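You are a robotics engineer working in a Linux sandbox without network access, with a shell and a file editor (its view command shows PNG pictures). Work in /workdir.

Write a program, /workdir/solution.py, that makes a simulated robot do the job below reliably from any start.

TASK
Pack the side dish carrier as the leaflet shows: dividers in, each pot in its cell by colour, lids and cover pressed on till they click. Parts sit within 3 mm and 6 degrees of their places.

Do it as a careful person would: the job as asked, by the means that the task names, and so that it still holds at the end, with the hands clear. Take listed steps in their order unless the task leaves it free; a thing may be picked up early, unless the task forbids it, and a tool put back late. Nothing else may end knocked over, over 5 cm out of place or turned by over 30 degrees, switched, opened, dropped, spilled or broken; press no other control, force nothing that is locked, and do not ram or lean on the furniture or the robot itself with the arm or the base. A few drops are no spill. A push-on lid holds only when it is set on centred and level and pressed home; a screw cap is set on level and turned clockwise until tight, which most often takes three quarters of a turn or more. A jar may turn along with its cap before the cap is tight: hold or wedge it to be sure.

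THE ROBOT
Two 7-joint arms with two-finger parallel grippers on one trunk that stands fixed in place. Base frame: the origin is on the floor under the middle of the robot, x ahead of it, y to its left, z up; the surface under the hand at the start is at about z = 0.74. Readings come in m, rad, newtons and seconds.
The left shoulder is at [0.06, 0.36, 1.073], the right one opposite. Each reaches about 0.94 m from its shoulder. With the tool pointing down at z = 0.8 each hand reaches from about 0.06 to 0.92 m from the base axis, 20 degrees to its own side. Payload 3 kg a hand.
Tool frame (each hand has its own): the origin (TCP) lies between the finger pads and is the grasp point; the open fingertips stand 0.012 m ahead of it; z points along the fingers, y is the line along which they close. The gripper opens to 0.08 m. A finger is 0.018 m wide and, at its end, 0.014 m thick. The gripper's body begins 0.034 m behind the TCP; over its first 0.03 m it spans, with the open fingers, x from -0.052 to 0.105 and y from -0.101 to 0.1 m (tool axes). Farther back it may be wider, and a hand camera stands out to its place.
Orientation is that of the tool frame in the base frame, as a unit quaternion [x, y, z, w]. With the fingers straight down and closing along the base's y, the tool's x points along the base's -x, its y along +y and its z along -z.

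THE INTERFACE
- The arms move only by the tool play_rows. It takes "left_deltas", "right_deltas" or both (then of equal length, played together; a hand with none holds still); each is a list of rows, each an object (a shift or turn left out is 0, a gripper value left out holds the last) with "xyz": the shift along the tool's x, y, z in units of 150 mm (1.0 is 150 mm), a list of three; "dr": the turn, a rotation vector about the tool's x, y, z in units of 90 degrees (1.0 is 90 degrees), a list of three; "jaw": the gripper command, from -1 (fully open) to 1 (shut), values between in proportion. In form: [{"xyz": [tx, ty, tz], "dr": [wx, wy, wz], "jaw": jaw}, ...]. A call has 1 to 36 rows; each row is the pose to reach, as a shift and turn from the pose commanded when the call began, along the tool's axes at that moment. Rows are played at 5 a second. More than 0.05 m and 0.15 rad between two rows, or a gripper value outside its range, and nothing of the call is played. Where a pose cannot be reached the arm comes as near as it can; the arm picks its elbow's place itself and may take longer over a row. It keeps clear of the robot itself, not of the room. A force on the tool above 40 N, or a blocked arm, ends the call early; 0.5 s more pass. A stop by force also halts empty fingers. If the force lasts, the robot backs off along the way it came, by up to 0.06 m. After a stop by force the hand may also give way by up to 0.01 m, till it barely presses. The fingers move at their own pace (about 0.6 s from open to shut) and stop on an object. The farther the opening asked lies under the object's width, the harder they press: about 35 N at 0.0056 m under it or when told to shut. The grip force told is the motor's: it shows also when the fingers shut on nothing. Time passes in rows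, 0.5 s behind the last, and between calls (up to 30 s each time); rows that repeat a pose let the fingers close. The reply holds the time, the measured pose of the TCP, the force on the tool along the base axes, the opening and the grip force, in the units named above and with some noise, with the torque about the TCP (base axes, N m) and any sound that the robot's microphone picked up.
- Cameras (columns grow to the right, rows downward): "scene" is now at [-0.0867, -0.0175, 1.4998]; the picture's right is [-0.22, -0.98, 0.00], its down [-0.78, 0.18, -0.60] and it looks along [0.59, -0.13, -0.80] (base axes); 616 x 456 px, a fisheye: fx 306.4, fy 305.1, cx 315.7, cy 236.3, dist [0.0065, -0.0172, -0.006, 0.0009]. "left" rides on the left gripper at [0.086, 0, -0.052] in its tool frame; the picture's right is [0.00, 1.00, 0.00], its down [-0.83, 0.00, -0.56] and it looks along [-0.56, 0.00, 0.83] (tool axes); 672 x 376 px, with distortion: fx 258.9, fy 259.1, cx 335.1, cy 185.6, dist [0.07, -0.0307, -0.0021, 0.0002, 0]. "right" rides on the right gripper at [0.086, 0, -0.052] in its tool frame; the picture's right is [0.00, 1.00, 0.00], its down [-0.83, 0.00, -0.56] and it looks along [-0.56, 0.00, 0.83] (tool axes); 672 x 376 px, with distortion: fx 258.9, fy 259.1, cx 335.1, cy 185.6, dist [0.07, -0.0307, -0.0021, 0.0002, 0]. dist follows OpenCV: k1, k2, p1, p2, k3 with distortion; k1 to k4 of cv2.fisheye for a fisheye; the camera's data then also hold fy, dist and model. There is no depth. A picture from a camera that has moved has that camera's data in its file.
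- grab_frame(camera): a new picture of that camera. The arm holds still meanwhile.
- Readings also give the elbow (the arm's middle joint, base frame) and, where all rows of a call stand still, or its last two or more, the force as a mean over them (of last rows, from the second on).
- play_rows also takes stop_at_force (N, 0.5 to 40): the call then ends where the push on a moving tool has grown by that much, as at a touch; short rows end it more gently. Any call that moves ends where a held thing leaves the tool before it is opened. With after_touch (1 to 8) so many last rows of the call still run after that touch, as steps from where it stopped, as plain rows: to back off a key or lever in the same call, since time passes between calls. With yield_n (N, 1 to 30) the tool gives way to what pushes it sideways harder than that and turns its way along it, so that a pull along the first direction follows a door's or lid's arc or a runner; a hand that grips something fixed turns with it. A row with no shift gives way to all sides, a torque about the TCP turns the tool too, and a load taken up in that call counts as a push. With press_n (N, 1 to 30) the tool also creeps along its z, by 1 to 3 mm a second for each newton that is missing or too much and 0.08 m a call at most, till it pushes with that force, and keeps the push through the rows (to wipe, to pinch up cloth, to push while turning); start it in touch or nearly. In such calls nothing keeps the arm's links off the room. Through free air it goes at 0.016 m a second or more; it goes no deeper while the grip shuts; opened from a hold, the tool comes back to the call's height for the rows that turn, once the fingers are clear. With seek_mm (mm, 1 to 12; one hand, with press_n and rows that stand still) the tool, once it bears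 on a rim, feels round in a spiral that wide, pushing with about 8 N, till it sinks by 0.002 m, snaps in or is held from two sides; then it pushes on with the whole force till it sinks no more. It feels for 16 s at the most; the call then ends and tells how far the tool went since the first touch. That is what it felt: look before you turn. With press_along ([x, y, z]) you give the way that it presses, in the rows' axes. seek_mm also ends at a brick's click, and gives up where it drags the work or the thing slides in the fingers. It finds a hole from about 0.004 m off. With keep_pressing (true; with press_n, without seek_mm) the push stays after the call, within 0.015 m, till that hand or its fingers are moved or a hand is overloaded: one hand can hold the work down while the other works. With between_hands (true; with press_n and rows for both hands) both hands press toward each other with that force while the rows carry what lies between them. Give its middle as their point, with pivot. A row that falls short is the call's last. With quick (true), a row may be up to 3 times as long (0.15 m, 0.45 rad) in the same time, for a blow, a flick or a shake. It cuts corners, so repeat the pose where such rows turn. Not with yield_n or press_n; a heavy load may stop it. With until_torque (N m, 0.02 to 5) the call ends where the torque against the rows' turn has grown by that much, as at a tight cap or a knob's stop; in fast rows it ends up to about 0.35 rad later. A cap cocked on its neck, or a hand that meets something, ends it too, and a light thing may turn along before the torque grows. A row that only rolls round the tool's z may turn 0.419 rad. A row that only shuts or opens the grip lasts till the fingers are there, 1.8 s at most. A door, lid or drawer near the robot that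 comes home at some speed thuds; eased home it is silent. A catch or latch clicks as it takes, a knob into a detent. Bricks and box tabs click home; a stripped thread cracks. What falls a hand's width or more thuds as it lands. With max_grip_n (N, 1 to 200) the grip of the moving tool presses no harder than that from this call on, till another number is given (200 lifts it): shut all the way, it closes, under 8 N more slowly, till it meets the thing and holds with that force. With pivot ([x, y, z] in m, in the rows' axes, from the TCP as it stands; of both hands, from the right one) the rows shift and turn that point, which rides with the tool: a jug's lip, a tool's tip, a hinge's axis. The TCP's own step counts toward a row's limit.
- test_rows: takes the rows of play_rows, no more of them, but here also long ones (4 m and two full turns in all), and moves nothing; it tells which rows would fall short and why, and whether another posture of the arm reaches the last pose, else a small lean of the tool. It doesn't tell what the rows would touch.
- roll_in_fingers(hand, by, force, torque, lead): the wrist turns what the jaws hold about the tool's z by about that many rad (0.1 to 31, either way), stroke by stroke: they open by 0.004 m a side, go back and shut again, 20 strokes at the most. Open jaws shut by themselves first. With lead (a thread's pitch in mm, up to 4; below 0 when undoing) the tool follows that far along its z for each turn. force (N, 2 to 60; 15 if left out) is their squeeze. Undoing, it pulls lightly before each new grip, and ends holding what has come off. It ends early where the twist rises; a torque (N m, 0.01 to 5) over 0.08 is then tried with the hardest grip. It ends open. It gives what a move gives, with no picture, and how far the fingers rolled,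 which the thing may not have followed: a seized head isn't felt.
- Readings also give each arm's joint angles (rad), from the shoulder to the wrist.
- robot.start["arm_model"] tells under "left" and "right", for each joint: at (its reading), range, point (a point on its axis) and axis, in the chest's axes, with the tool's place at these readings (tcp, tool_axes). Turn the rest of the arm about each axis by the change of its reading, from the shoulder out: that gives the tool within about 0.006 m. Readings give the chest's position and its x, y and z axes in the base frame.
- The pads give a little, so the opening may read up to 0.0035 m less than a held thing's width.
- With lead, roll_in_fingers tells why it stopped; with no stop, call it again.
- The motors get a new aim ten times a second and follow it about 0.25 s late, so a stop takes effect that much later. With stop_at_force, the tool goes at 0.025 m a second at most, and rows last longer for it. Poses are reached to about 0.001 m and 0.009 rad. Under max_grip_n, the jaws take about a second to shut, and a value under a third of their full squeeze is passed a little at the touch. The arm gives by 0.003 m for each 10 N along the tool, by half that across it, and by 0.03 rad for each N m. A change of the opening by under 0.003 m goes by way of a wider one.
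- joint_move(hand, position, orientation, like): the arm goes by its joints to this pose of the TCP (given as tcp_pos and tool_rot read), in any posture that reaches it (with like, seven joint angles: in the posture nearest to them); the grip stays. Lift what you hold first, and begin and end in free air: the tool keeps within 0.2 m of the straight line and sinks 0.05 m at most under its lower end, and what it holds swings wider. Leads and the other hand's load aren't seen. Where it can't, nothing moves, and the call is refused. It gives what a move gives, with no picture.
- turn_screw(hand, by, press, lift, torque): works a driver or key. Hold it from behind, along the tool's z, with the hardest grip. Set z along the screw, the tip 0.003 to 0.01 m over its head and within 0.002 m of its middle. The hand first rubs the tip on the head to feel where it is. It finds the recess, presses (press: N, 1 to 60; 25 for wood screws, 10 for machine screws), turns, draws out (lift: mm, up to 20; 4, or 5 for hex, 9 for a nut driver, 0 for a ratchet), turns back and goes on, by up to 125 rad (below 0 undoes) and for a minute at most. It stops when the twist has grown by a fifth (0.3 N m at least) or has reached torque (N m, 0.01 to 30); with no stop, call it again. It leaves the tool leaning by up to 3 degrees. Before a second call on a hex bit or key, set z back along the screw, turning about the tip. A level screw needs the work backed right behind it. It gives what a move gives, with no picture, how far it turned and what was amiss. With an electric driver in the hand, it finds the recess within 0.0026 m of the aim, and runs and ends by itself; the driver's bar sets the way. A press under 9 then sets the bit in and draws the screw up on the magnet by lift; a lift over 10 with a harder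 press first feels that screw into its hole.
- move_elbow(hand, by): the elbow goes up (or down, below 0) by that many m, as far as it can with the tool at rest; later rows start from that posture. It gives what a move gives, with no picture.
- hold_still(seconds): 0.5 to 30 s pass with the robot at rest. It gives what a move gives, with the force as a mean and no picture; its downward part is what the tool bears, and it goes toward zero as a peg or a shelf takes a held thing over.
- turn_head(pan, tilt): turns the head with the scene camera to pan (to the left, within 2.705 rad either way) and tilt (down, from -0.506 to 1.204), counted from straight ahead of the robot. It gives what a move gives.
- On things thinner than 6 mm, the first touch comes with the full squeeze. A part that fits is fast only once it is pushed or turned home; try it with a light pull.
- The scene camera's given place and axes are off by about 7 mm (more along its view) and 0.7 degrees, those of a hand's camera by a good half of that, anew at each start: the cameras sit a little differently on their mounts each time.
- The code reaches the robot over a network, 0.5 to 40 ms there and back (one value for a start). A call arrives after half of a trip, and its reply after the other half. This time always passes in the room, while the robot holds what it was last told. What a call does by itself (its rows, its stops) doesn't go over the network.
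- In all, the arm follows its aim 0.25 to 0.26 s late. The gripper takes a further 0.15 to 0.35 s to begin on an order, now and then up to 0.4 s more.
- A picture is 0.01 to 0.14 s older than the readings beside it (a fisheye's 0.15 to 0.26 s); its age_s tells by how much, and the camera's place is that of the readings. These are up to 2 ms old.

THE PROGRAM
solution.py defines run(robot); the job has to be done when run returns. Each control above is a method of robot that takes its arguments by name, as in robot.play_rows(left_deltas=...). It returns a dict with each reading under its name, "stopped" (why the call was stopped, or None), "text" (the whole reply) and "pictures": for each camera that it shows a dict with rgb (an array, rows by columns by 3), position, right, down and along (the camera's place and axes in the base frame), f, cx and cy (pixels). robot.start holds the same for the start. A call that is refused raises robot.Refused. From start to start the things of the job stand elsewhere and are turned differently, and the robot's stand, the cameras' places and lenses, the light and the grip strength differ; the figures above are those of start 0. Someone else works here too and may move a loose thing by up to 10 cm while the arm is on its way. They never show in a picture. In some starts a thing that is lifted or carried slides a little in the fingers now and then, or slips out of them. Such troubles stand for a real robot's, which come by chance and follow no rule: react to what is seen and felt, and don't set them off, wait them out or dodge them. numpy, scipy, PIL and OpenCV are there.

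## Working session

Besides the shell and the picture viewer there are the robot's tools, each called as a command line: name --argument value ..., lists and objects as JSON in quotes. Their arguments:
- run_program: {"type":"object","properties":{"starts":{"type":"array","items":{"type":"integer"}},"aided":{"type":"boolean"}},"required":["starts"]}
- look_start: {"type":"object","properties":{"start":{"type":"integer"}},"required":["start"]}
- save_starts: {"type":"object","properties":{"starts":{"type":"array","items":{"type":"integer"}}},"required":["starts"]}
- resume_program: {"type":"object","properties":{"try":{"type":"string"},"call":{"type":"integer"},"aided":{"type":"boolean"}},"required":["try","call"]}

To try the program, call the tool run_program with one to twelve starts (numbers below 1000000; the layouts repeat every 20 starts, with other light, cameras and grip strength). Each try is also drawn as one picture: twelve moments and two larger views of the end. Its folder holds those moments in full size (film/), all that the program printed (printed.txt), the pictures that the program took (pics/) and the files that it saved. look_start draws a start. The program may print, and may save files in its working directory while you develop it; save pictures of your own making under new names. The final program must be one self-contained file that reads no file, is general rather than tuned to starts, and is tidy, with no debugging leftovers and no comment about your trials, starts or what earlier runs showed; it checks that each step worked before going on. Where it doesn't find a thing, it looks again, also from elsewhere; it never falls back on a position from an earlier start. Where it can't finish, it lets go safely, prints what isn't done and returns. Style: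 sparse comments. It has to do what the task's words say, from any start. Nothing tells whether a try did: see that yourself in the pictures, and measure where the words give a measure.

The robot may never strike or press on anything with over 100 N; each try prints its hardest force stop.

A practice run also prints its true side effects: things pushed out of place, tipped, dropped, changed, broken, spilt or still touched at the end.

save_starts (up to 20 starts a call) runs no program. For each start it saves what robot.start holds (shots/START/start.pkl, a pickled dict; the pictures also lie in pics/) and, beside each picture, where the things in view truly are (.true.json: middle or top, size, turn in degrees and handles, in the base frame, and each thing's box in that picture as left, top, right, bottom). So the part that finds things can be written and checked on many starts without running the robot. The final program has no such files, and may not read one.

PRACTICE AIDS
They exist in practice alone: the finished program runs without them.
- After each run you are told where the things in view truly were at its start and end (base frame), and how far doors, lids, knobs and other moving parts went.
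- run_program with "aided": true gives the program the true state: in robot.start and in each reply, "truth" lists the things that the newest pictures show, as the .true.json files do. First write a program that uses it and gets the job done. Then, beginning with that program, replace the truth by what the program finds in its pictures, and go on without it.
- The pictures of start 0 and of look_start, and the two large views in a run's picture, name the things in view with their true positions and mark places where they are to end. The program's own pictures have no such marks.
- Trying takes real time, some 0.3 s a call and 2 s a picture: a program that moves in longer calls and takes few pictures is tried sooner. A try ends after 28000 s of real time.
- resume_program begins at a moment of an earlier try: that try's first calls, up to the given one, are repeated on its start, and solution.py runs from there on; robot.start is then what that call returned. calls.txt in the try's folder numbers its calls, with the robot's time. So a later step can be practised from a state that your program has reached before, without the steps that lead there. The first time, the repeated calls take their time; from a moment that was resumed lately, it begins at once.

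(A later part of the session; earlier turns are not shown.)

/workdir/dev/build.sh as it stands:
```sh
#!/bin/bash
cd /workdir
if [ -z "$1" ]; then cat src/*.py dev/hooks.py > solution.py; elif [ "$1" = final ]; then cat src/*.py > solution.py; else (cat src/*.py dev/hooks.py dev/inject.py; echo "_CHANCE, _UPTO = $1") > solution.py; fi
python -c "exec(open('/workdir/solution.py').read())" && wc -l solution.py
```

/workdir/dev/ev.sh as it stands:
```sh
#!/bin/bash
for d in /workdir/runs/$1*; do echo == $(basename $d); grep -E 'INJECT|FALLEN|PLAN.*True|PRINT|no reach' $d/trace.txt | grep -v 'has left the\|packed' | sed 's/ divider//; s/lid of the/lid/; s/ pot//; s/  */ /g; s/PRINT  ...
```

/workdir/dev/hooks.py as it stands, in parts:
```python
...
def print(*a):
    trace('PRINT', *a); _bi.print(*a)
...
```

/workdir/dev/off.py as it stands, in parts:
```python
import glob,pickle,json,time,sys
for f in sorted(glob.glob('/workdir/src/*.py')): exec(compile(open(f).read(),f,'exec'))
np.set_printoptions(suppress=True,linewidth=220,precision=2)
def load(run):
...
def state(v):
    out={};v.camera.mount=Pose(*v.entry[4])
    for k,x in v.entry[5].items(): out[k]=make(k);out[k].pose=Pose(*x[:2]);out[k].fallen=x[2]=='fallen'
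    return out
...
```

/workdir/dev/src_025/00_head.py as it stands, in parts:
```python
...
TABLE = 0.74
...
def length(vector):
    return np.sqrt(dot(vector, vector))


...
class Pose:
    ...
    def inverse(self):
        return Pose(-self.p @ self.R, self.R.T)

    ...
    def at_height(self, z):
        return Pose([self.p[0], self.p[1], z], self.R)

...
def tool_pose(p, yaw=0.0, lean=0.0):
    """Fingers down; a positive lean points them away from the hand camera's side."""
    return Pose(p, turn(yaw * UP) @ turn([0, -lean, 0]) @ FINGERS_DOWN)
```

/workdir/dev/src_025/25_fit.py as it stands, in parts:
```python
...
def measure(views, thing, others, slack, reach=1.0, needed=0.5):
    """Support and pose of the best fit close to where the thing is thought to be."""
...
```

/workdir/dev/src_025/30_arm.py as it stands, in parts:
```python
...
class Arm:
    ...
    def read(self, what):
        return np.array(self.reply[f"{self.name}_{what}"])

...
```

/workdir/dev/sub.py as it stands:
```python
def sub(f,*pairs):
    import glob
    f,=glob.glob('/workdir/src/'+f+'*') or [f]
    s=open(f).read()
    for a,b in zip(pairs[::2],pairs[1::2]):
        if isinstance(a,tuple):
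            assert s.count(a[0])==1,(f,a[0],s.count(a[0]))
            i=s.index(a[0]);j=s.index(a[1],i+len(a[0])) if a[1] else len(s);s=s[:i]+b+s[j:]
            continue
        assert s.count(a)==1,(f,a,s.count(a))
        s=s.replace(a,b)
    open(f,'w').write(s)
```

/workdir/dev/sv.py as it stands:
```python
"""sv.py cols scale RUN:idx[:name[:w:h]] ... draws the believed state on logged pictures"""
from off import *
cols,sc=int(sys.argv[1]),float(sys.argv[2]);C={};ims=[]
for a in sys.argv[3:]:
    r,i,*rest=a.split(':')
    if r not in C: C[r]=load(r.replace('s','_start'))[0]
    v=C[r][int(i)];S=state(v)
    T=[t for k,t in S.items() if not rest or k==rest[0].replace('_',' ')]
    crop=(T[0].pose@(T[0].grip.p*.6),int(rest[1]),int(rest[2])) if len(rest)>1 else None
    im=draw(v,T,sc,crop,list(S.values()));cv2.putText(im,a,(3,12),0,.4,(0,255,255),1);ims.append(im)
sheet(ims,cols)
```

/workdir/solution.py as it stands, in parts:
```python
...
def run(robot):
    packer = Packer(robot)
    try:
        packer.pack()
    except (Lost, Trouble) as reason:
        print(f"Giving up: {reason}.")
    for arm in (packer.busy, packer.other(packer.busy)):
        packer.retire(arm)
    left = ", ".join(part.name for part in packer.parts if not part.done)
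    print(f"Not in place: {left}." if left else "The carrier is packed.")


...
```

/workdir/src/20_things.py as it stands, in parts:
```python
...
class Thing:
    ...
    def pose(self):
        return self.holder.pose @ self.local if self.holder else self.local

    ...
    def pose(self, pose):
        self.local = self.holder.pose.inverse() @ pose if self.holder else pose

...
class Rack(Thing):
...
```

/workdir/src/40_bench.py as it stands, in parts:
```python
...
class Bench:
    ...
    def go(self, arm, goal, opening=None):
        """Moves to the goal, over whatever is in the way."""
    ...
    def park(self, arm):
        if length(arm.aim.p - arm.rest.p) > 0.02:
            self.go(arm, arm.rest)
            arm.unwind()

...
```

View /workdir/runs/026_start18/film.png

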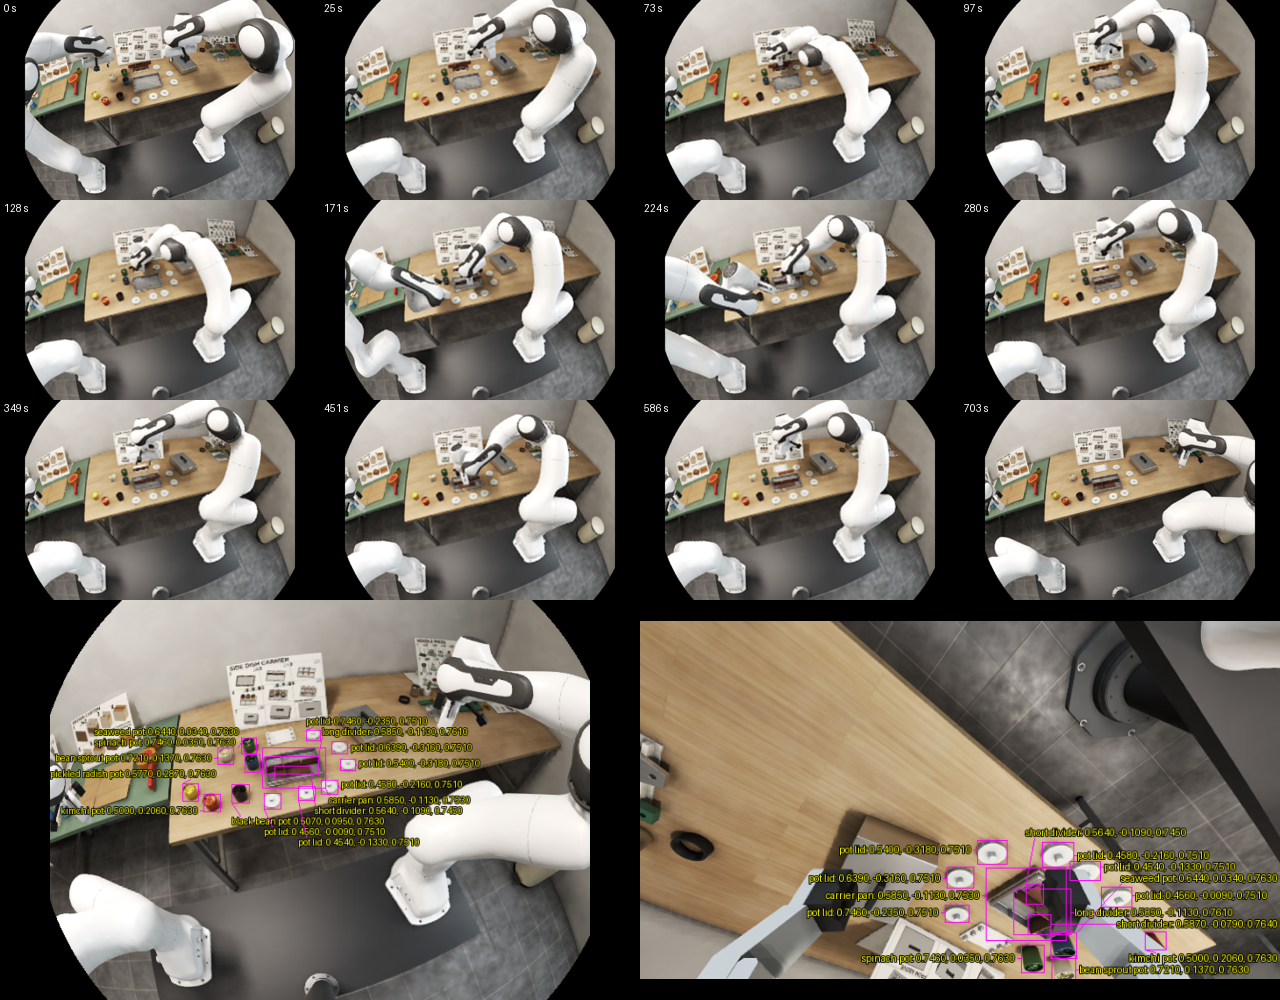

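```bash
cd /workdir/dev; grep -h "max_grip_n': 30" ../runs/02[3-6]*/trace.txt | grep -o ' w0.00[0-9]*' | sort | uniq -c | tr '\n' ' '; echo; for s in 19 10 16; do grep -B5 -A2 'out of reach)' ../runs/026_start$s/trace.txt | sed 's/  */ /g; s/F\[[^]]*\]//' | cut -c1-330; echo; done
```

```text
      4  w0.0001       1  w0.0002       5  w0.0003       1  w0.0017       2  w0.0018       4  w0.0019      10  w0.002      27  w0.0021      50  w0.0022      56  w0.0023      54  w0.0024      32  w0.0025      24  w0.0026      16  w0.0027       4  w0.0048       2  w0.005       2  w0.0051       1  w0.0076 
 #63 t137.9 r n2 [ 0.4165 -0.017 0.9702] y-0.02 e[-0.1 0. 0.2] [-3 0 -1]  w0.0798 | [0.197, -0.094, 0.473, 2.548, 1.445, 0.641, -0.522]
 #64 t139.4 r n5 [ 0.4164 -0.1031 1.0544] y-0.02 e[-0.2 0.2 0.9] [-3 0 -1]  w0.0798 | [0.098, -0.426, 0.309, 2.648, 1.176, 0.944, -0.347]
 #65 t143.1 r n12 [ 0.3723 -0.5506 1.0406] y0.70 e[ 2.3 -0.6 0.6] [-2 -1 -2]  w0.0798 | [-0.389, -0.539, -0.155, 2.677, -0.096, 0.998, -1.169]
 #66 t145.3 l n8 [0.4976 0.0232 0.9518] y-2.71 e[-0.5 0. 0.3] [-6 -1 -2]  w0.0021 | [2.672, -0.403, -1.977, 2.168, -0.49, 0.864, -1.717]
 #67 t147.2 l n9 [ 0.5989 -0.057 0.9526] y-2.60 e[-57.4 46.1 -2. ] [-15 27 -66]  w0.0021 {'left hand out of reach, approached as far as the arm can': 'row 6 (row 6: joint 1 at its end (1 is at the shoulder); short by 0.027 m and 0.017 rad)'} | [2.859, -1.342, -1.574, 1.573, -1.408, 1.585, -1.311]
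PRINT Trying again: the left arm did not arrive (out of reach).
 #68 t148.5 l n4 [ 0.5988 -0.0557 0.9836] y-2.60 e[-0.1 1.3 1. ] [-2 1 0]  w0.0021 | [2.859, -1.255, -1.587, 1.557, -1.319, 1.576, -1.332]
 #69 t153.3 l n21 [0.3853 0.5045 1.0353] y-0.84 e[-1.8 -0.1 -0.4] [-4 1 2]  w0.0017 | [0.946, -1.422, -1.075, 2.599, -1.065, 1.691, -0.37]

 #189 t379.5 r n5 [ 0.4662 -0.0817 1.0349] y0.00 e[-1. -0.1 0.2] [ 0 -2 -2]  w0.0803 | [-1.422, 0.667, 1.887, 2.597, 0.194, 0.412, 0.253]
 #190 t382.6 r n13 [ 0.3706 -0.5503 1.0416] y0.69 e[ 0.6 -0.3 1.6] [-1 4 -6]  w0.0803 | [-2.536, 1.051, 2.135, 2.606, -0.843, 1.382, -0.545]
PLAN UNWIND right [-2.536 1.051 2.135 2.606 -0.843 1.382 -0.545] [ 0.353 -0.799 -0.838 2.642 -0.614 1.178 -0.744] None [ 0.2 -0. -0.2]
 #192 t391.3 l n8 [0.5578 0.0231 0.9505] y-3.14 e[ 1.2 -0.4 -1.4] [0 0 2]  w0.0022 | [2.709, -0.628, -1.997, 1.963, -0.686, 1.007, -2.098]
 #193 t393.0 l n8 [ 0.6181 -0.0494 0.9526] y-2.77 e[-39.9 49.3 -2. ] [ -18 30 -243]  w0.0022 {'left hand out of reach, approached as far as the arm can': 'row 5 (row 5: joint 1 at its end (1 is at the shoulder); short by 0.022 m and 0.087 rad)'} | [2.855, -1.325, -1.602, 1.536, -1.389, 1.55, -1.527]
PRINT Trying again: the left arm did not arrive (out of reach).
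 #194 t394.4 l n4 [ 0.6189 -0.0481 0.9831] y-2.77 e[0.8 1.3 0.5] [-2 0 -2]  w0.0022 | [2.859, -1.318, -1.546, 1.513, -1.382, 1.609, -1.539]
 #195 t399.2 l n21 [0.3885 0.5078 1.0377] y-0.86 e[-0.1 2.6 2. ] [-1 7 -1]  w0.0022 | [0.949, -1.403, -1.075, 2.585, -1.058, 1.686, -0.394]

 #157 t291.6 l n3 [ 0.5728 -0.0543 0.8175] y0.00 e[ 0.2 -0.3 0.7] [-2 0 2]  w0.0024 | [2.855, -1.342, -1.857, 1.676, -1.363, 1.269, 1.33]
 #158 t294.6 l n12 [ 0.5716 -0.0541 0.777 ] y0.00 e[-1. -0.1 5.2] [-2 0 2]  w0.0024 {'stop_at_force': 4} TOUCH | [2.854, -1.468, -1.845, 1.653, -1.485, 1.29, 1.342]
 #159 t295.9 l n2 [ 0.5715 -0.0542 0.7769] y0.00 e[-0.1 -0.1 -0.1] [-2 0 2]  w0.0125 | [2.854, -1.468, -1.845, 1.653, -1.485, 1.29, 1.342]
 #160 t297.2 l n4 [ 0.573 -0.0536 0.8064] y0.00 e[ 1.5 0.6 -0.5] [-2 0 2]  w0.0125 | [2.84, -1.429, -1.808, 1.669, -1.449, 1.321, 1.339]
 #161 t298.3 l n5 [ 0.5908 -0.0457 0.8579] y0.01 e[-22.5 -8.8 -73.6] [ 2 -238 6]  w0.0796 {'left hand out of reach, approached as far as the arm can': 'row 2 (row 2: joint 1 at its end (1 is at the shoulder); short by 0.007 m and 0.017 rad)'} | [2.854, -1.607, -1.55, 1.51, -1.456, 1.642, 1.239]
PRINT Trying again: the left arm did not arrive (out of reach).
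 #162 t299.7 l n4 [ 0.5908 -0.046 0.8877] y0.01 e[-0. -0.3 -0.2] [ 0 -2 0]  w0.0796 | [2.855, -1.494, -1.59, 1.51, -1.34, 1.611, 1.234]
 #163 t303.6 l n17 [0.3718 0.551 1.0417] y-0.70 e[1.8 1. 1.7] [-3 3 -2]  w0.0796 | [0.846, -1.419, -1.075, 2.562, -1.068, 1.703, -0.361]
```

```bash
cd /workdir/dev; python - <<'E'
from sub import sub
sub('30','''        return max(0.7 * self.grasp.width - 0.002, 0.0014) < self.opening < self.grasp.width + 0.002
''','''        width = self.grasp.width
        return max(0.7 * width - 0.002, 0.0014) < self.opening < min(1.3 * width, width + 0.002)
''','* opening, [0.005])]','* opening, [0.005, 0.011])]')
sub('45','''        self.go(taker, tool_pose(taker.aim.p, taker.aim.yaw))
''','''        self.go(taker, tool_pose(taker.aim.p, taker.aim.yaw))
        if taker.winding > 2.5:
            self.park(taker)
''')
E
python mock.py 026s18:18:long_divider 024s19:21:left_short_divider; python sv.py 3 2 026s18:18:long_divider 026s18:19:long_divider 026s18:20:long_divider; ./ev.sh 024_start19 | head
```

```text
026s18:18:long_divider
  right cost 0.8 makeshift False [ 0.  0. 36.] open 0.013 done False 0s
  right cost 0.8 makeshift False [ 0.  0. 36.] open 0.013 done True 0s
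024s19:21:left_short_divider
  right cost 5.0 makeshift False [55.  0. 36.] open 0.013 done True 1s
== 024_start19
INJECT long
FALLEN long True @15 s 1.00 err[ 0.3 -0.3 -0.1] tilt 87/90 3s
PLAN long right cost 10.9 [75.7 13. 17. ] [-0. 2.22 2.22]
!: the left arm did not arrive (out of reach).
INJECT left short
FALLEN left short True @27 s 0.99 err[ 0.1 -0.9 0.2] tilt 69/72 3s
PLAN left short left cost 12.0 [39.2 15.3 17. ] [0.31 2.06 2.06]
!: the hand met something on its way down to the left short.
FALLEN left short True @33 s 0.98 err[-0.5 -0.5 0.6] tilt 78/73 3s
```

View /workdir/dev/m.png

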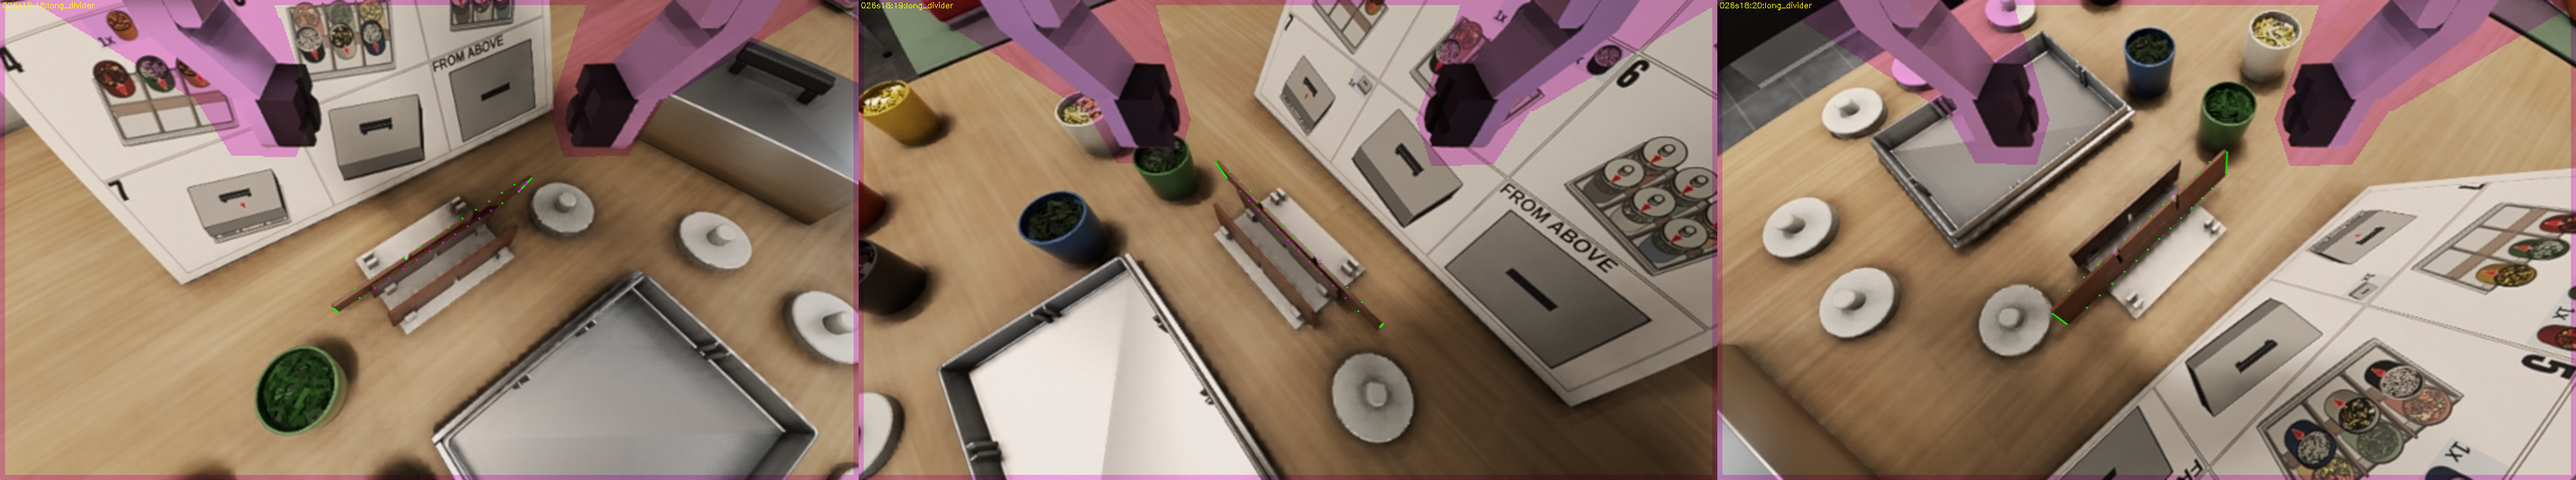

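```bash
cd /workdir/dev; ./build.sh "{'Divider': 1.0}, 3; _LATE = 0"
```

```text
1804 solution.py
```

run_program --starts '[18,3,7,12,14,17]' --aided true

```text
start 18: the program ran to its end; ended at 782 s after 389 calls; force stops 0; side effects: none; picture: runs/027_start18/film.png
truly, at the start (base frame, m): carrier pan middle [0.593, -0.12, 0.753], turned -92.0 degrees; long divider middle [0.809, -0.104, 0.762], turned -91.0 degrees; short divider middle [0.749, -0.103, 0.762], turned -91.0 degrees; short divider middle [0.779, -0.103, 0.762], turned -91.0 degrees; kimchi pot middle [0.5, 0.206, 0.763], turned -113.0 degrees; spinach pot middle [0.746, 0.035, 0.763], turned 68.0 degrees; pickled radish pot middle [0.577, 0.287, 0.763], turned 77.0 degrees; black bean pot middle [0.507, 0.095, 0.763], turned -176.0 degrees; bean sprout pot middle [0.721, 0.137, 0.763], turned -134.0 degrees; seaweed pot middle [0.644, 0.034, 0.763], turned 2.0 degrees; pot lid middle [0.456, -0.009, 0.751], turned 69.0 degrees; pot lid middle [0.454, -0.133, 0.751], turned 86.0 degrees; pot lid middle [0.458, -0.216, 0.751], turned 99.0 degrees; pot lid middle [0.54, -0.318, 0.751], turned 75.0 degrees; pot lid middle [0.639, -0.316, 0.751], turned 101.0 degrees; pot lid middle [0.746, -0.235, 0.751], turned 119.0 degrees
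truly, at the end (base frame, m): carrier pan middle [0.586, -0.117, 0.753], turned -92.0 degrees; long divider middle [0.586, -0.117, 0.761], turned 88.0 degrees; short divider middle [0.587, -0.083, 0.761], turned 178.0 degrees; short divider middle [0.584, -0.151, 0.761], turned 178.0 degrees; kimchi pot middle [0.5, 0.206, 0.763], turned -113.0 degrees; spinach pot middle [0.746, 0.035, 0.763], turned 68.0 degrees; pickled radish pot middle [0.577, 0.287, 0.763], turned 77.0 degrees; black bean pot middle [0.507, 0.095, 0.763], turned -176.0 degrees; bean sprout pot middle [0.721, 0.137, 0.763], turned -134.0 degrees; seaweed pot middle [0.644, 0.034, 0.763], turned 2.0 degrees; pot lid middle [0.456, -0.009, 0.751], turned 69.0 degrees; pot lid middle [0.448, -0.134, 0.751], turned 83.0 degrees; pot lid middle [0.436, -0.22, 0.751], turned 94.0 degrees; pot lid middle [0.54, -0.318, 0.751], turned 75.0 degrees; pot lid middle [0.639, -0.316, 0.751], turned 101.0 degrees; pot lid middle [0.747, -0.236, 0.751], turned 119.0 degrees
Trying again: the long divider has left the fingers.
Trying again: the long divider has left the fingers.
Trying again: the left short divider has left the fingers.
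Trying again: the hand met something on its way down to the right short divider.
Trying again: the hand met something on its way down to the right short divider.
Trying again: the right short divider has left the fingers.
The carrier is packed.

start 3: the program ran to its end; ended at 325 s after 174 calls; force stops 0; side effects: none; picture: runs/027_start3/film.png
truly, at the start (base frame, m): carrier pan middle [0.451, -0.023, 0.753], turned -83.0 degrees; long divider middle [0.648, -0.082, 0.762], turned -98.0 degrees; short divider middle [0.589, -0.074, 0.762], turned -98.0 degrees; short divider middle [0.618, -0.078, 0.762], turned -98.0 degrees; kimchi pot middle [0.332, 0.334, 0.763], turned 111.0 degrees; spinach pot middle [0.627, 0.169, 0.763], turned 20.0 degrees; pickled radish pot middle [0.434, 0.326, 0.763], turned 20.0 degrees; black bean pot middle [0.384, 0.196, 0.763], turned 22.0 degrees; bean sprout pot middle [0.626, 0.315, 0.763], turned -25.0 degrees; seaweed pot middle [0.508, 0.223, 0.763], turned -1.0 degrees; pot lid middle [0.311, 0.061, 0.751], turned 93.0 degrees; pot lid middle [0.298, -0.021, 0.751], turned 102.0 degrees; pot lid middle [0.3, -0.154, 0.751], turned 102.0 degrees; pot lid middle [0.381, -0.195, 0.751], turned 92.0 degrees; pot lid middle [0.471, -0.204, 0.751], turned 88.0 degrees; pot lid middle [0.57, -0.192, 0.751], turned -170.0 degrees
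truly, at the end (base frame, m): carrier pan middle [0.451, -0.023, 0.753], turned -83.0 degrees; long divider middle [0.451, -0.023, 0.761], turned -83.0 degrees; short divider middle [0.447, 0.01, 0.761], turned 7.0 degrees; short divider middle [0.456, -0.056, 0.761], turned 7.0 degrees; kimchi pot middle [0.332, 0.334, 0.763], turned 111.0 degrees; spinach pot middle [0.627, 0.169, 0.763], turned 20.0 degrees; pickled radish pot middle [0.434, 0.326, 0.763], turned 20.0 degrees; black bean pot middle [0.384, 0.196, 0.763], turned 22.0 degrees; bean sprout pot middle [0.626, 0.315, 0.763], turned -25.0 degrees; seaweed pot middle [0.508, 0.223, 0.763], turned -1.0 degrees; pot lid middle [0.311, 0.061, 0.751], turned 93.0 degrees; pot lid middle [0.298, -0.021, 0.751], turned 102.0 degrees; pot lid middle [0.3, -0.154, 0.751], turned 102.0 degrees; pot lid middle [0.381, -0.195, 0.751], turned 92.0 degrees; pot lid middle [0.471, -0.204, 0.751], turned 88.0 degrees; pot lid middle [0.57, -0.192, 0.751], turned -170.0 degrees
Trying again: the long divider has left the fingers.
Trying again: the left short divider has left the fingers.
Trying again: the right short divider has left the fingers.
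The carrier is packed.

start 7: the program ran to its end; ended at 498 s after 244 calls; force stops 0; side effects: none; picture: runs/027_start7/film.png
truly, at the start (base frame, m): carrier pan middle [0.608, -0.137, 0.753], turned -92.0 degrees; long divider middle [0.804, -0.134, 0.762], turned -86.0 degrees; short divider middle [0.745, -0.139, 0.762], turned -86.0 degrees; short divider middle [0.774, -0.137, 0.762], turned -86.0 degrees; kimchi pot middle [0.499, 0.229, 0.763], turned 132.0 degrees; spinach pot middle [0.728, 0.021, 0.763], turned -91.0 degrees; pickled radish pot middle [0.589, 0.158, 0.763], turned -78.0 degrees; black bean pot middle [0.533, 0.045, 0.763], turned 95.0 degrees; bean sprout pot middle [0.763, 0.143, 0.763], turned 2.0 degrees; seaweed pot middle [0.631, 0.03, 0.763], turned -94.0 degrees; pot lid middle [0.457, -0.067, 0.751], turned 164.0 degrees; pot lid middle [0.464, -0.164, 0.751], turned 101.0 degrees; pot lid middle [0.454, -0.26, 0.751], turned 100.0 degrees; pot lid middle [0.52, -0.369, 0.751], turned 116.0 degrees; pot lid middle [0.626, -0.38, 0.751], turned 67.0 degrees; pot lid middle [0.745, -0.326, 0.751], turned -92.0 degrees
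truly, at the end (base frame, m): carrier pan middle [0.604, -0.137, 0.753], turned -92.0 degrees; long divider middle [0.604, -0.137, 0.761], turned -92.0 degrees; short divider middle [0.605, -0.103, 0.761], turned 178.0 degrees; short divider middle [0.603, -0.171, 0.761], turned 178.0 degrees; kimchi pot middle [0.499, 0.229, 0.763], turned 132.0 degrees; spinach pot middle [0.728, 0.021, 0.763], turned -91.0 degrees; pickled radish pot middle [0.589, 0.158, 0.763], turned -78.0 degrees; black bean pot middle [0.533, 0.045, 0.763], turned 95.0 degrees; bean sprout pot middle [0.763, 0.143, 0.763], turned 2.0 degrees; seaweed pot middle [0.631, 0.03, 0.763], turned -94.0 degrees; pot lid middle [0.457, -0.067, 0.751], turned 164.0 degrees; pot lid middle [0.464, -0.164, 0.751], turned 101.0 degrees; pot lid middle [0.454, -0.26, 0.751], turned 100.0 degrees; pot lid middle [0.52, -0.369, 0.751], turned 116.0 degrees; pot lid middle [0.626, -0.38, 0.751], turned 67.0 degrees; pot lid middle [0.745, -0.326, 0.751], turned -92.0 degrees
Trying again: the long divider has left the fingers.
Trying again: the long divider has left the fingers.
Trying again: the left short divider has left the fingers.
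Trying again: the right short divider has left the fingers.
The carrier is packed.

start 12: the program ran to its end; ended at 331 s after 172 calls; force stops 0; side effects: none; picture: runs/027_start12/film.png
truly, at the start (base frame, m): carrier pan middle [0.6, 0.032, 0.753], turned -90.0 degrees; long divider middle [0.769, 0.051, 0.762], turned -85.0 degrees; short divider middle [0.71, 0.046, 0.762], turned -85.0 degrees; short divider middle [0.74, 0.049, 0.762], turned -85.0 degrees; kimchi pot middle [0.55, 0.329, 0.763], turned 118.0 degrees; spinach pot middle [0.701, 0.23, 0.763], turned -72.0 degrees; pickled radish pot middle [0.631, 0.349, 0.763], turned -173.0 degrees; black bean pot middle [0.526, 0.237, 0.763], turned -60.0 degrees; bean sprout pot middle [0.821, 0.388, 0.763], turned 4.0 degrees; seaweed pot middle [0.615, 0.21, 0.763], turned -102.0 degrees; pot lid middle [0.432, 0.203, 0.751], turned 44.0 degrees; pot lid middle [0.463, 0.08, 0.751], turned 77.0 degrees; pot lid middle [0.453, -0.021, 0.751], turned -16.0 degrees; pot lid middle [0.548, -0.178, 0.751], turned 97.0 degrees; pot lid middle [0.65, -0.191, 0.751], turned 104.0 degrees; pot lid middle [0.778, -0.172, 0.751], turned -84.0 degrees
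truly, at the end (base frame, m): carrier pan middle [0.6, 0.032, 0.753], turned -90.0 degrees; long divider middle [0.6, 0.032, 0.761], turned -90.0 degrees; short divider middle [0.6, 0.066, 0.761], turned 180.0 degrees; short divider middle [0.6, -0.002, 0.761], turned -180.0 degrees; kimchi pot middle [0.55, 0.329, 0.763], turned 118.0 degrees; spinach pot middle [0.701, 0.23, 0.763], turned -72.0 degrees; pickled radish pot middle [0.631, 0.349, 0.763], turned -173.0 degrees; black bean pot middle [0.526, 0.237, 0.763], turned -60.0 degrees; bean sprout pot middle [0.821, 0.388, 0.763], turned 4.0 degrees; seaweed pot middle [0.615, 0.21, 0.763], turned -102.0 degrees; pot lid middle [0.432, 0.203, 0.751], turned 44.0 degrees; pot lid middle [0.463, 0.08, 0.751], turned 77.0 degrees; pot lid middle [0.453, -0.021, 0.751], turned -16.0 degrees; pot lid middle [0.548, -0.178, 0.751], turned 97.0 degrees; pot lid middle [0.65, -0.191, 0.751], turned 104.0 degrees; pot lid middle [0.778, -0.172, 0.751], turned -84.0 degrees
Trying again: the long divider has left the fingers.
Trying again: the left short divider has left the fingers.
Trying again: the right short divider has left the fingers.
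The carrier is packed.

start 14: the program ran to its end; ended at 263 s after 148 calls; force stops 0; side effects: none; picture: runs/027_start14/film.png
truly, at the start (base frame, m): carrier pan middle [0.505, -0.005, 0.753], turned -90.0 degrees; long divider middle [0.685, 0.003, 0.762], turned -74.0 degrees; short divider middle [0.627, -0.013, 0.762], turned -74.0 degrees; short divider middle [0.656, -0.005, 0.762], turned -74.0 degrees; kimchi pot middle [0.428, 0.318, 0.763], turned -155.0 degrees; spinach pot middle [0.615, 0.179, 0.763], turned 7.0 degrees; pickled radish pot middle [0.674, 0.353, 0.763], turned 108.0 degrees; black bean pot middle [0.373, 0.184, 0.763], turned 114.0 degrees; bean sprout pot middle [0.614, 0.26, 0.763], turned -18.0 degrees; seaweed pot middle [0.48, 0.21, 0.763], turned -104.0 degrees; pot lid middle [0.349, 0.092, 0.751], turned 103.0 degrees; pot lid middle [0.367, -0.01, 0.751], turned 89.0 degrees; pot lid middle [0.344, -0.133, 0.751], turned 92.0 degrees; pot lid middle [0.445, -0.187, 0.751], turned 98.0 degrees; pot lid middle [0.53, -0.183, 0.751], turned 93.0 degrees; pot lid middle [0.672, -0.157, 0.751], turned 124.0 degrees
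truly, at the end (base frame, m): carrier pan middle [0.505, -0.005, 0.753], turned -90.0 degrees; long divider middle [0.505, -0.005, 0.761], turned -90.0 degrees; short divider middle [0.505, 0.03, 0.761], turned 0.0 degrees; short divider middle [0.506, -0.039, 0.761], turned 0.0 degrees; kimchi pot middle [0.428, 0.318, 0.763], turned -155.0 degrees; spinach pot middle [0.615, 0.179, 0.763], turned 7.0 degrees; pickled radish pot middle [0.674, 0.353, 0.763], turned 108.0 degrees; black bean pot middle [0.373, 0.184, 0.763], turned 114.0 degrees; bean sprout pot middle [0.614, 0.26, 0.763], turned -18.0 degrees; seaweed pot middle [0.48, 0.21, 0.763], turned -104.0 degrees; pot lid middle [0.349, 0.092, 0.751], turned 103.0 degrees; pot lid middle [0.367, -0.01, 0.751], turned 89.0 degrees; pot lid middle [0.344, -0.133, 0.751], turned 92.0 degrees; pot lid middle [0.445, -0.187, 0.751], turned 98.0 degrees; pot lid middle [0.53, -0.183, 0.751], turned 93.0 degrees; pot lid middle [0.672, -0.157, 0.751], turned 124.0 degrees
Trying again: the long divider has left the fingers.
Trying again: the left short divider has left the fingers.
Trying again: the right short divider has left the fingers.
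The carrier is packed.

start 17: the program ran to its end; ended at 415 s after 200 calls; force stops 0; side effects: none; picture: runs/027_start17/film.png
truly, at the start (base frame, m): carrier pan middle [0.506, -0.074, 0.753], turned -88.0 degrees; long divider middle [0.701, -0.14, 0.762], turned -80.0 degrees; short divider middle [0.642, -0.15, 0.762], turned -80.0 degrees; short divider middle [0.672, -0.145, 0.762], turned -80.0 degrees; kimchi pot middle [0.392, 0.219, 0.763], turned -94.0 degrees; spinach pot middle [0.627, 0.096, 0.763], turned -24.0 degrees; pickled radish pot middle [0.477, 0.221, 0.763], turned -110.0 degrees; black bean pot middle [0.39, 0.126, 0.763], turned -175.0 degrees; bean sprout pot middle [0.623, 0.192, 0.763], turned -85.0 degrees; seaweed pot middle [0.531, 0.129, 0.763], turned 176.0 degrees; pot lid middle [0.327, 0.039, 0.751], turned -127.0 degrees; pot lid middle [0.369, -0.058, 0.751], turned -114.0 degrees; pot lid middle [0.363, -0.159, 0.751], turned -106.0 degrees; pot lid middle [0.416, -0.289, 0.751], turned 92.0 degrees; pot lid middle [0.511, -0.256, 0.751], turned 99.0 degrees; pot lid middle [0.627, -0.288, 0.751], turned -68.0 degrees
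truly, at the end (base frame, m): carrier pan middle [0.51, -0.071, 0.753], turned -89.0 degrees; long divider middle [0.51, -0.072, 0.761], turned -89.0 degrees; short divider middle [0.51, -0.106, 0.761], turned 1.0 degrees; short divider middle [0.51, -0.038, 0.761], turned -179.0 degrees; kimchi pot middle [0.392, 0.219, 0.763], turned -94.0 degrees; spinach pot middle [0.627, 0.096, 0.763], turned -24.0 degrees; pickled radish pot middle [0.477, 0.221, 0.763], turned -110.0 degrees; black bean pot middle [0.39, 0.126, 0.763], turned -175.0 degrees; bean sprout pot middle [0.623, 0.192, 0.763], turned -85.0 degrees; seaweed pot middle [0.531, 0.129, 0.763], turned 176.0 degrees; pot lid middle [0.327, 0.039, 0.751], turned -127.0 degrees; pot lid middle [0.369, -0.058, 0.751], turned -114.0 degrees; pot lid middle [0.363, -0.159, 0.751], turned -106.0 degrees; pot lid middle [0.416, -0.289, 0.751], turned 92.0 degrees; pot lid middle [0.511, -0.256, 0.751], turned 99.0 degrees; pot lid middle [0.627, -0.288, 0.751], turned -68.0 degrees
Trying again: the long divider has left the fingers.
Trying again: the left short divider has left the fingers.
Trying again: the right short divider has left the fingers.
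The carrier is packed.
```

```bash
cd /workdir/dev; cat > t30.py <<'E'
from off import *
import os
ims=[]
for d in sorted(glob.glob('../runs/02[67]_*')):
    run=os.path.basename(d);V=load(run)[0];r=Rack('rack')
    D=[t for k,t in state(V[13]).items() if 'divider' in k];p0=r.pose=Pose(np.mean([d.pose.p for d in D],0),D[0].pose.R).at_height(TABLE)
    for i in range(14,len(V)-2,3):
        vs=[V[i+k] for k in range(3)];K=list(state(vs[0]).values())
        s,p=measure(vs,r,K,r.level_slack,4,1.2)
        if s>.42:r.pose=p
    print(run,f'{s:.2f} shift {length(r.pose.p-p0.p)*1000:.0f} turn {np.degrees((p0.inverse()@r.pose).yaw):.0f}',end='; ')
E
python t30.py; cd ..; cat src/*.py > /tmp/f.py; echo; awk 'length>120{print FILENAME": "FNR": "length}' src/*.py; python - <<'E'
import ast,re,collections
s=open('/tmp/f.py').read();t=ast.parse(s)
words=collections.Counter(re.findall(r'[A-Za-z_]\w*',s))
names=set()
for n in ast.walk(t):
    if isinstance(n,(ast.FunctionDef,ast.ClassDef)): names.add(n.name)
    if isinstance(n,ast.Name) and isinstance(n.ctx,ast.Store): names.add(n.id)
    if isinstance(n,ast.Attribute) and isinstance(n.ctx,ast.Store): names.add(n.attr)
    if isinstance(n,ast.alias): names.add(n.asname or n.name)
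loads={n.id for n in ast.walk(t) if isinstance(n,ast.Name) and isinstance(n.ctx,ast.Load)}|{n.attr for n in ast.walk(t) if isinstance(n,ast.Attribute) and isinstance(n.ctx,ast.Load)}
print('unused',names-loads)
for f in ast.walk(t):
    if isinstance(f,ast.FunctionDef):
        L={n.id for n in ast.walk(f) if isinstance(n,ast.Name) and isinstance(n.ctx,ast.Load)}
        S={n.id for n in ast.walk(f) if isinstance(n,ast.Name) and isinstance(n.ctx,ast.Store)}|{a.arg for a in f.args.args}
        u=S-L-{'self','_'}
        if u: print(f.name,u,end='; ')
E
echo; grep -n -B3 '^# ------' /tmp/f.py | cut -c1-60; grep -n '#' /tmp/f.py | grep -v -- '-----'
```

```text
026_start10 0.83 shift 83 turn 14; 026_start11 0.86 shift 5 turn -0; 026_start13 0.82 shift 2 turn -0; 026_start16 0.82 shift 23 turn 5; 026_start18 0.84 shift 1 turn 1; 026_start19 0.81 shift 1 turn -0; 026_start2 0.79 shift 3 turn -1; 026_start5 0.75 shift 2 turn 1; 027_start12 0.70 shift 3 turn 1; 027_start14 0.79 shift 2 turn 0; 027_start17 0.82 shift 1 turn -0; 027_start18 0.85 shift 18 turn -0; 027_start3 0.86 shift 1 turn 0; 027_start7 0.89 shift 1 turn 0; 
unused {'__matmul__', '_', 'run'}
colour_fits {'view'}; looks_right {'views', 'place'}; edges {'eye'}; edges {'eye'}; markings {'view', 'pose'}; 
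14-RANDOM = np.random.default_rng(0)
15-
16-
17:# -------------------------------------------------------
--
109-
110-
111-
112:# ------------------------------------------------------
--
207-            self.hide(tool @ corners)
208-
209-
210:# ------------------------------------------------------
--
654-        return view.tint(places, ring(0.002, 0.08, 3))[:
655-
656-
657:# ------------------------------------------------------
--
822-    thing.local = before
823-    return best
824-
825:# ------------------------------------------------------
--
998-        return np.vstack([pose @ HAND_SKIN, forearm]), p
999-
1000-
1001:# -----------------------------------------------------
--
1196-        raise Lost(f"the {thing.name} is nowhere to be 
1197-
1198-
1199:# -----------------------------------------------------
--
1319-                return True
1320-        return False
1321-
1322:# -----------------------------------------------------
212:# How the opponent colours change outward across an edge, and how much any other change counts.
257:    solids = []  # half length, half width, corner radius, bottom, top
258:    symmetry = np.pi  # 0 if round
262:    sure = 0.85  # share of the outline that leaves no doubt
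436:# The tool's pose in the part's frame; sway is how the shutting fingers move the part.
437:# A makeshift grasp only serves to pick up a part that has fallen.
445:    depth = 0.0  # from free air down to the seat
450:    upright_bias = 0.04  # how much more readily it is taken to have landed right side up
563:        if self.colour != "black" or not isinstance(self.holder, Pan):  # its wall mirrors the steel
619:        elif isinstance(self.holder, Arm):  # shaded by the hand
926:        # Running mean of the misses; a doubt of 1 is the scatter of a single arrival.
1019:        self.spots = []  # places where something can be set down
1188:            if self.detect(thing, views, doubt=-0.15 if isinstance(thing, Divider) else 0.07):  # they look alike
```

```bash
cd /workdir/dev; python - <<'E'
import glob
from sub import sub
sub('50','except (Lost, Trouble) as reason','except (Lost, Trouble, robot.Refused) as reason')
for i,f in enumerate(sorted(glob.glob('/workdir/src/*.py'))):
    s=open(f).read().strip('\n')+'\n'
    open(f,'w').write(('\n\n' if i else '')+s)
E
./build.sh final; grep -n -B3 '^# ------' ../solution.py | cut -c1-30 | tr '\n' '|'; echo; grep -n 'open(\|truth\|pickle\|trace' ../solution.py; cp ../solution.py final_028.py
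```

```text
1658 solution.py
14-RANDOM = np.random.default_|15-|16-|17:# -------------------------|--|108-    return Pose(p, turn(ya|109-|110-|111:# ------------------------|--|206-            self.hide(tool|207-|208-|209:# ------------------------|--|653-        return view.tint(p|654-|655-|656:# ------------------------|--|822-    return best|823-|824-|825:# ------------------------|--|998-        return np.vstack([|999-|1000-|1001:# -----------------------|--|1196-        raise Lost(f"the |1197-|1198-|1199:# -----------------------|--|1320-        return False|1321-|1322-|1323:# -----------------------|
```

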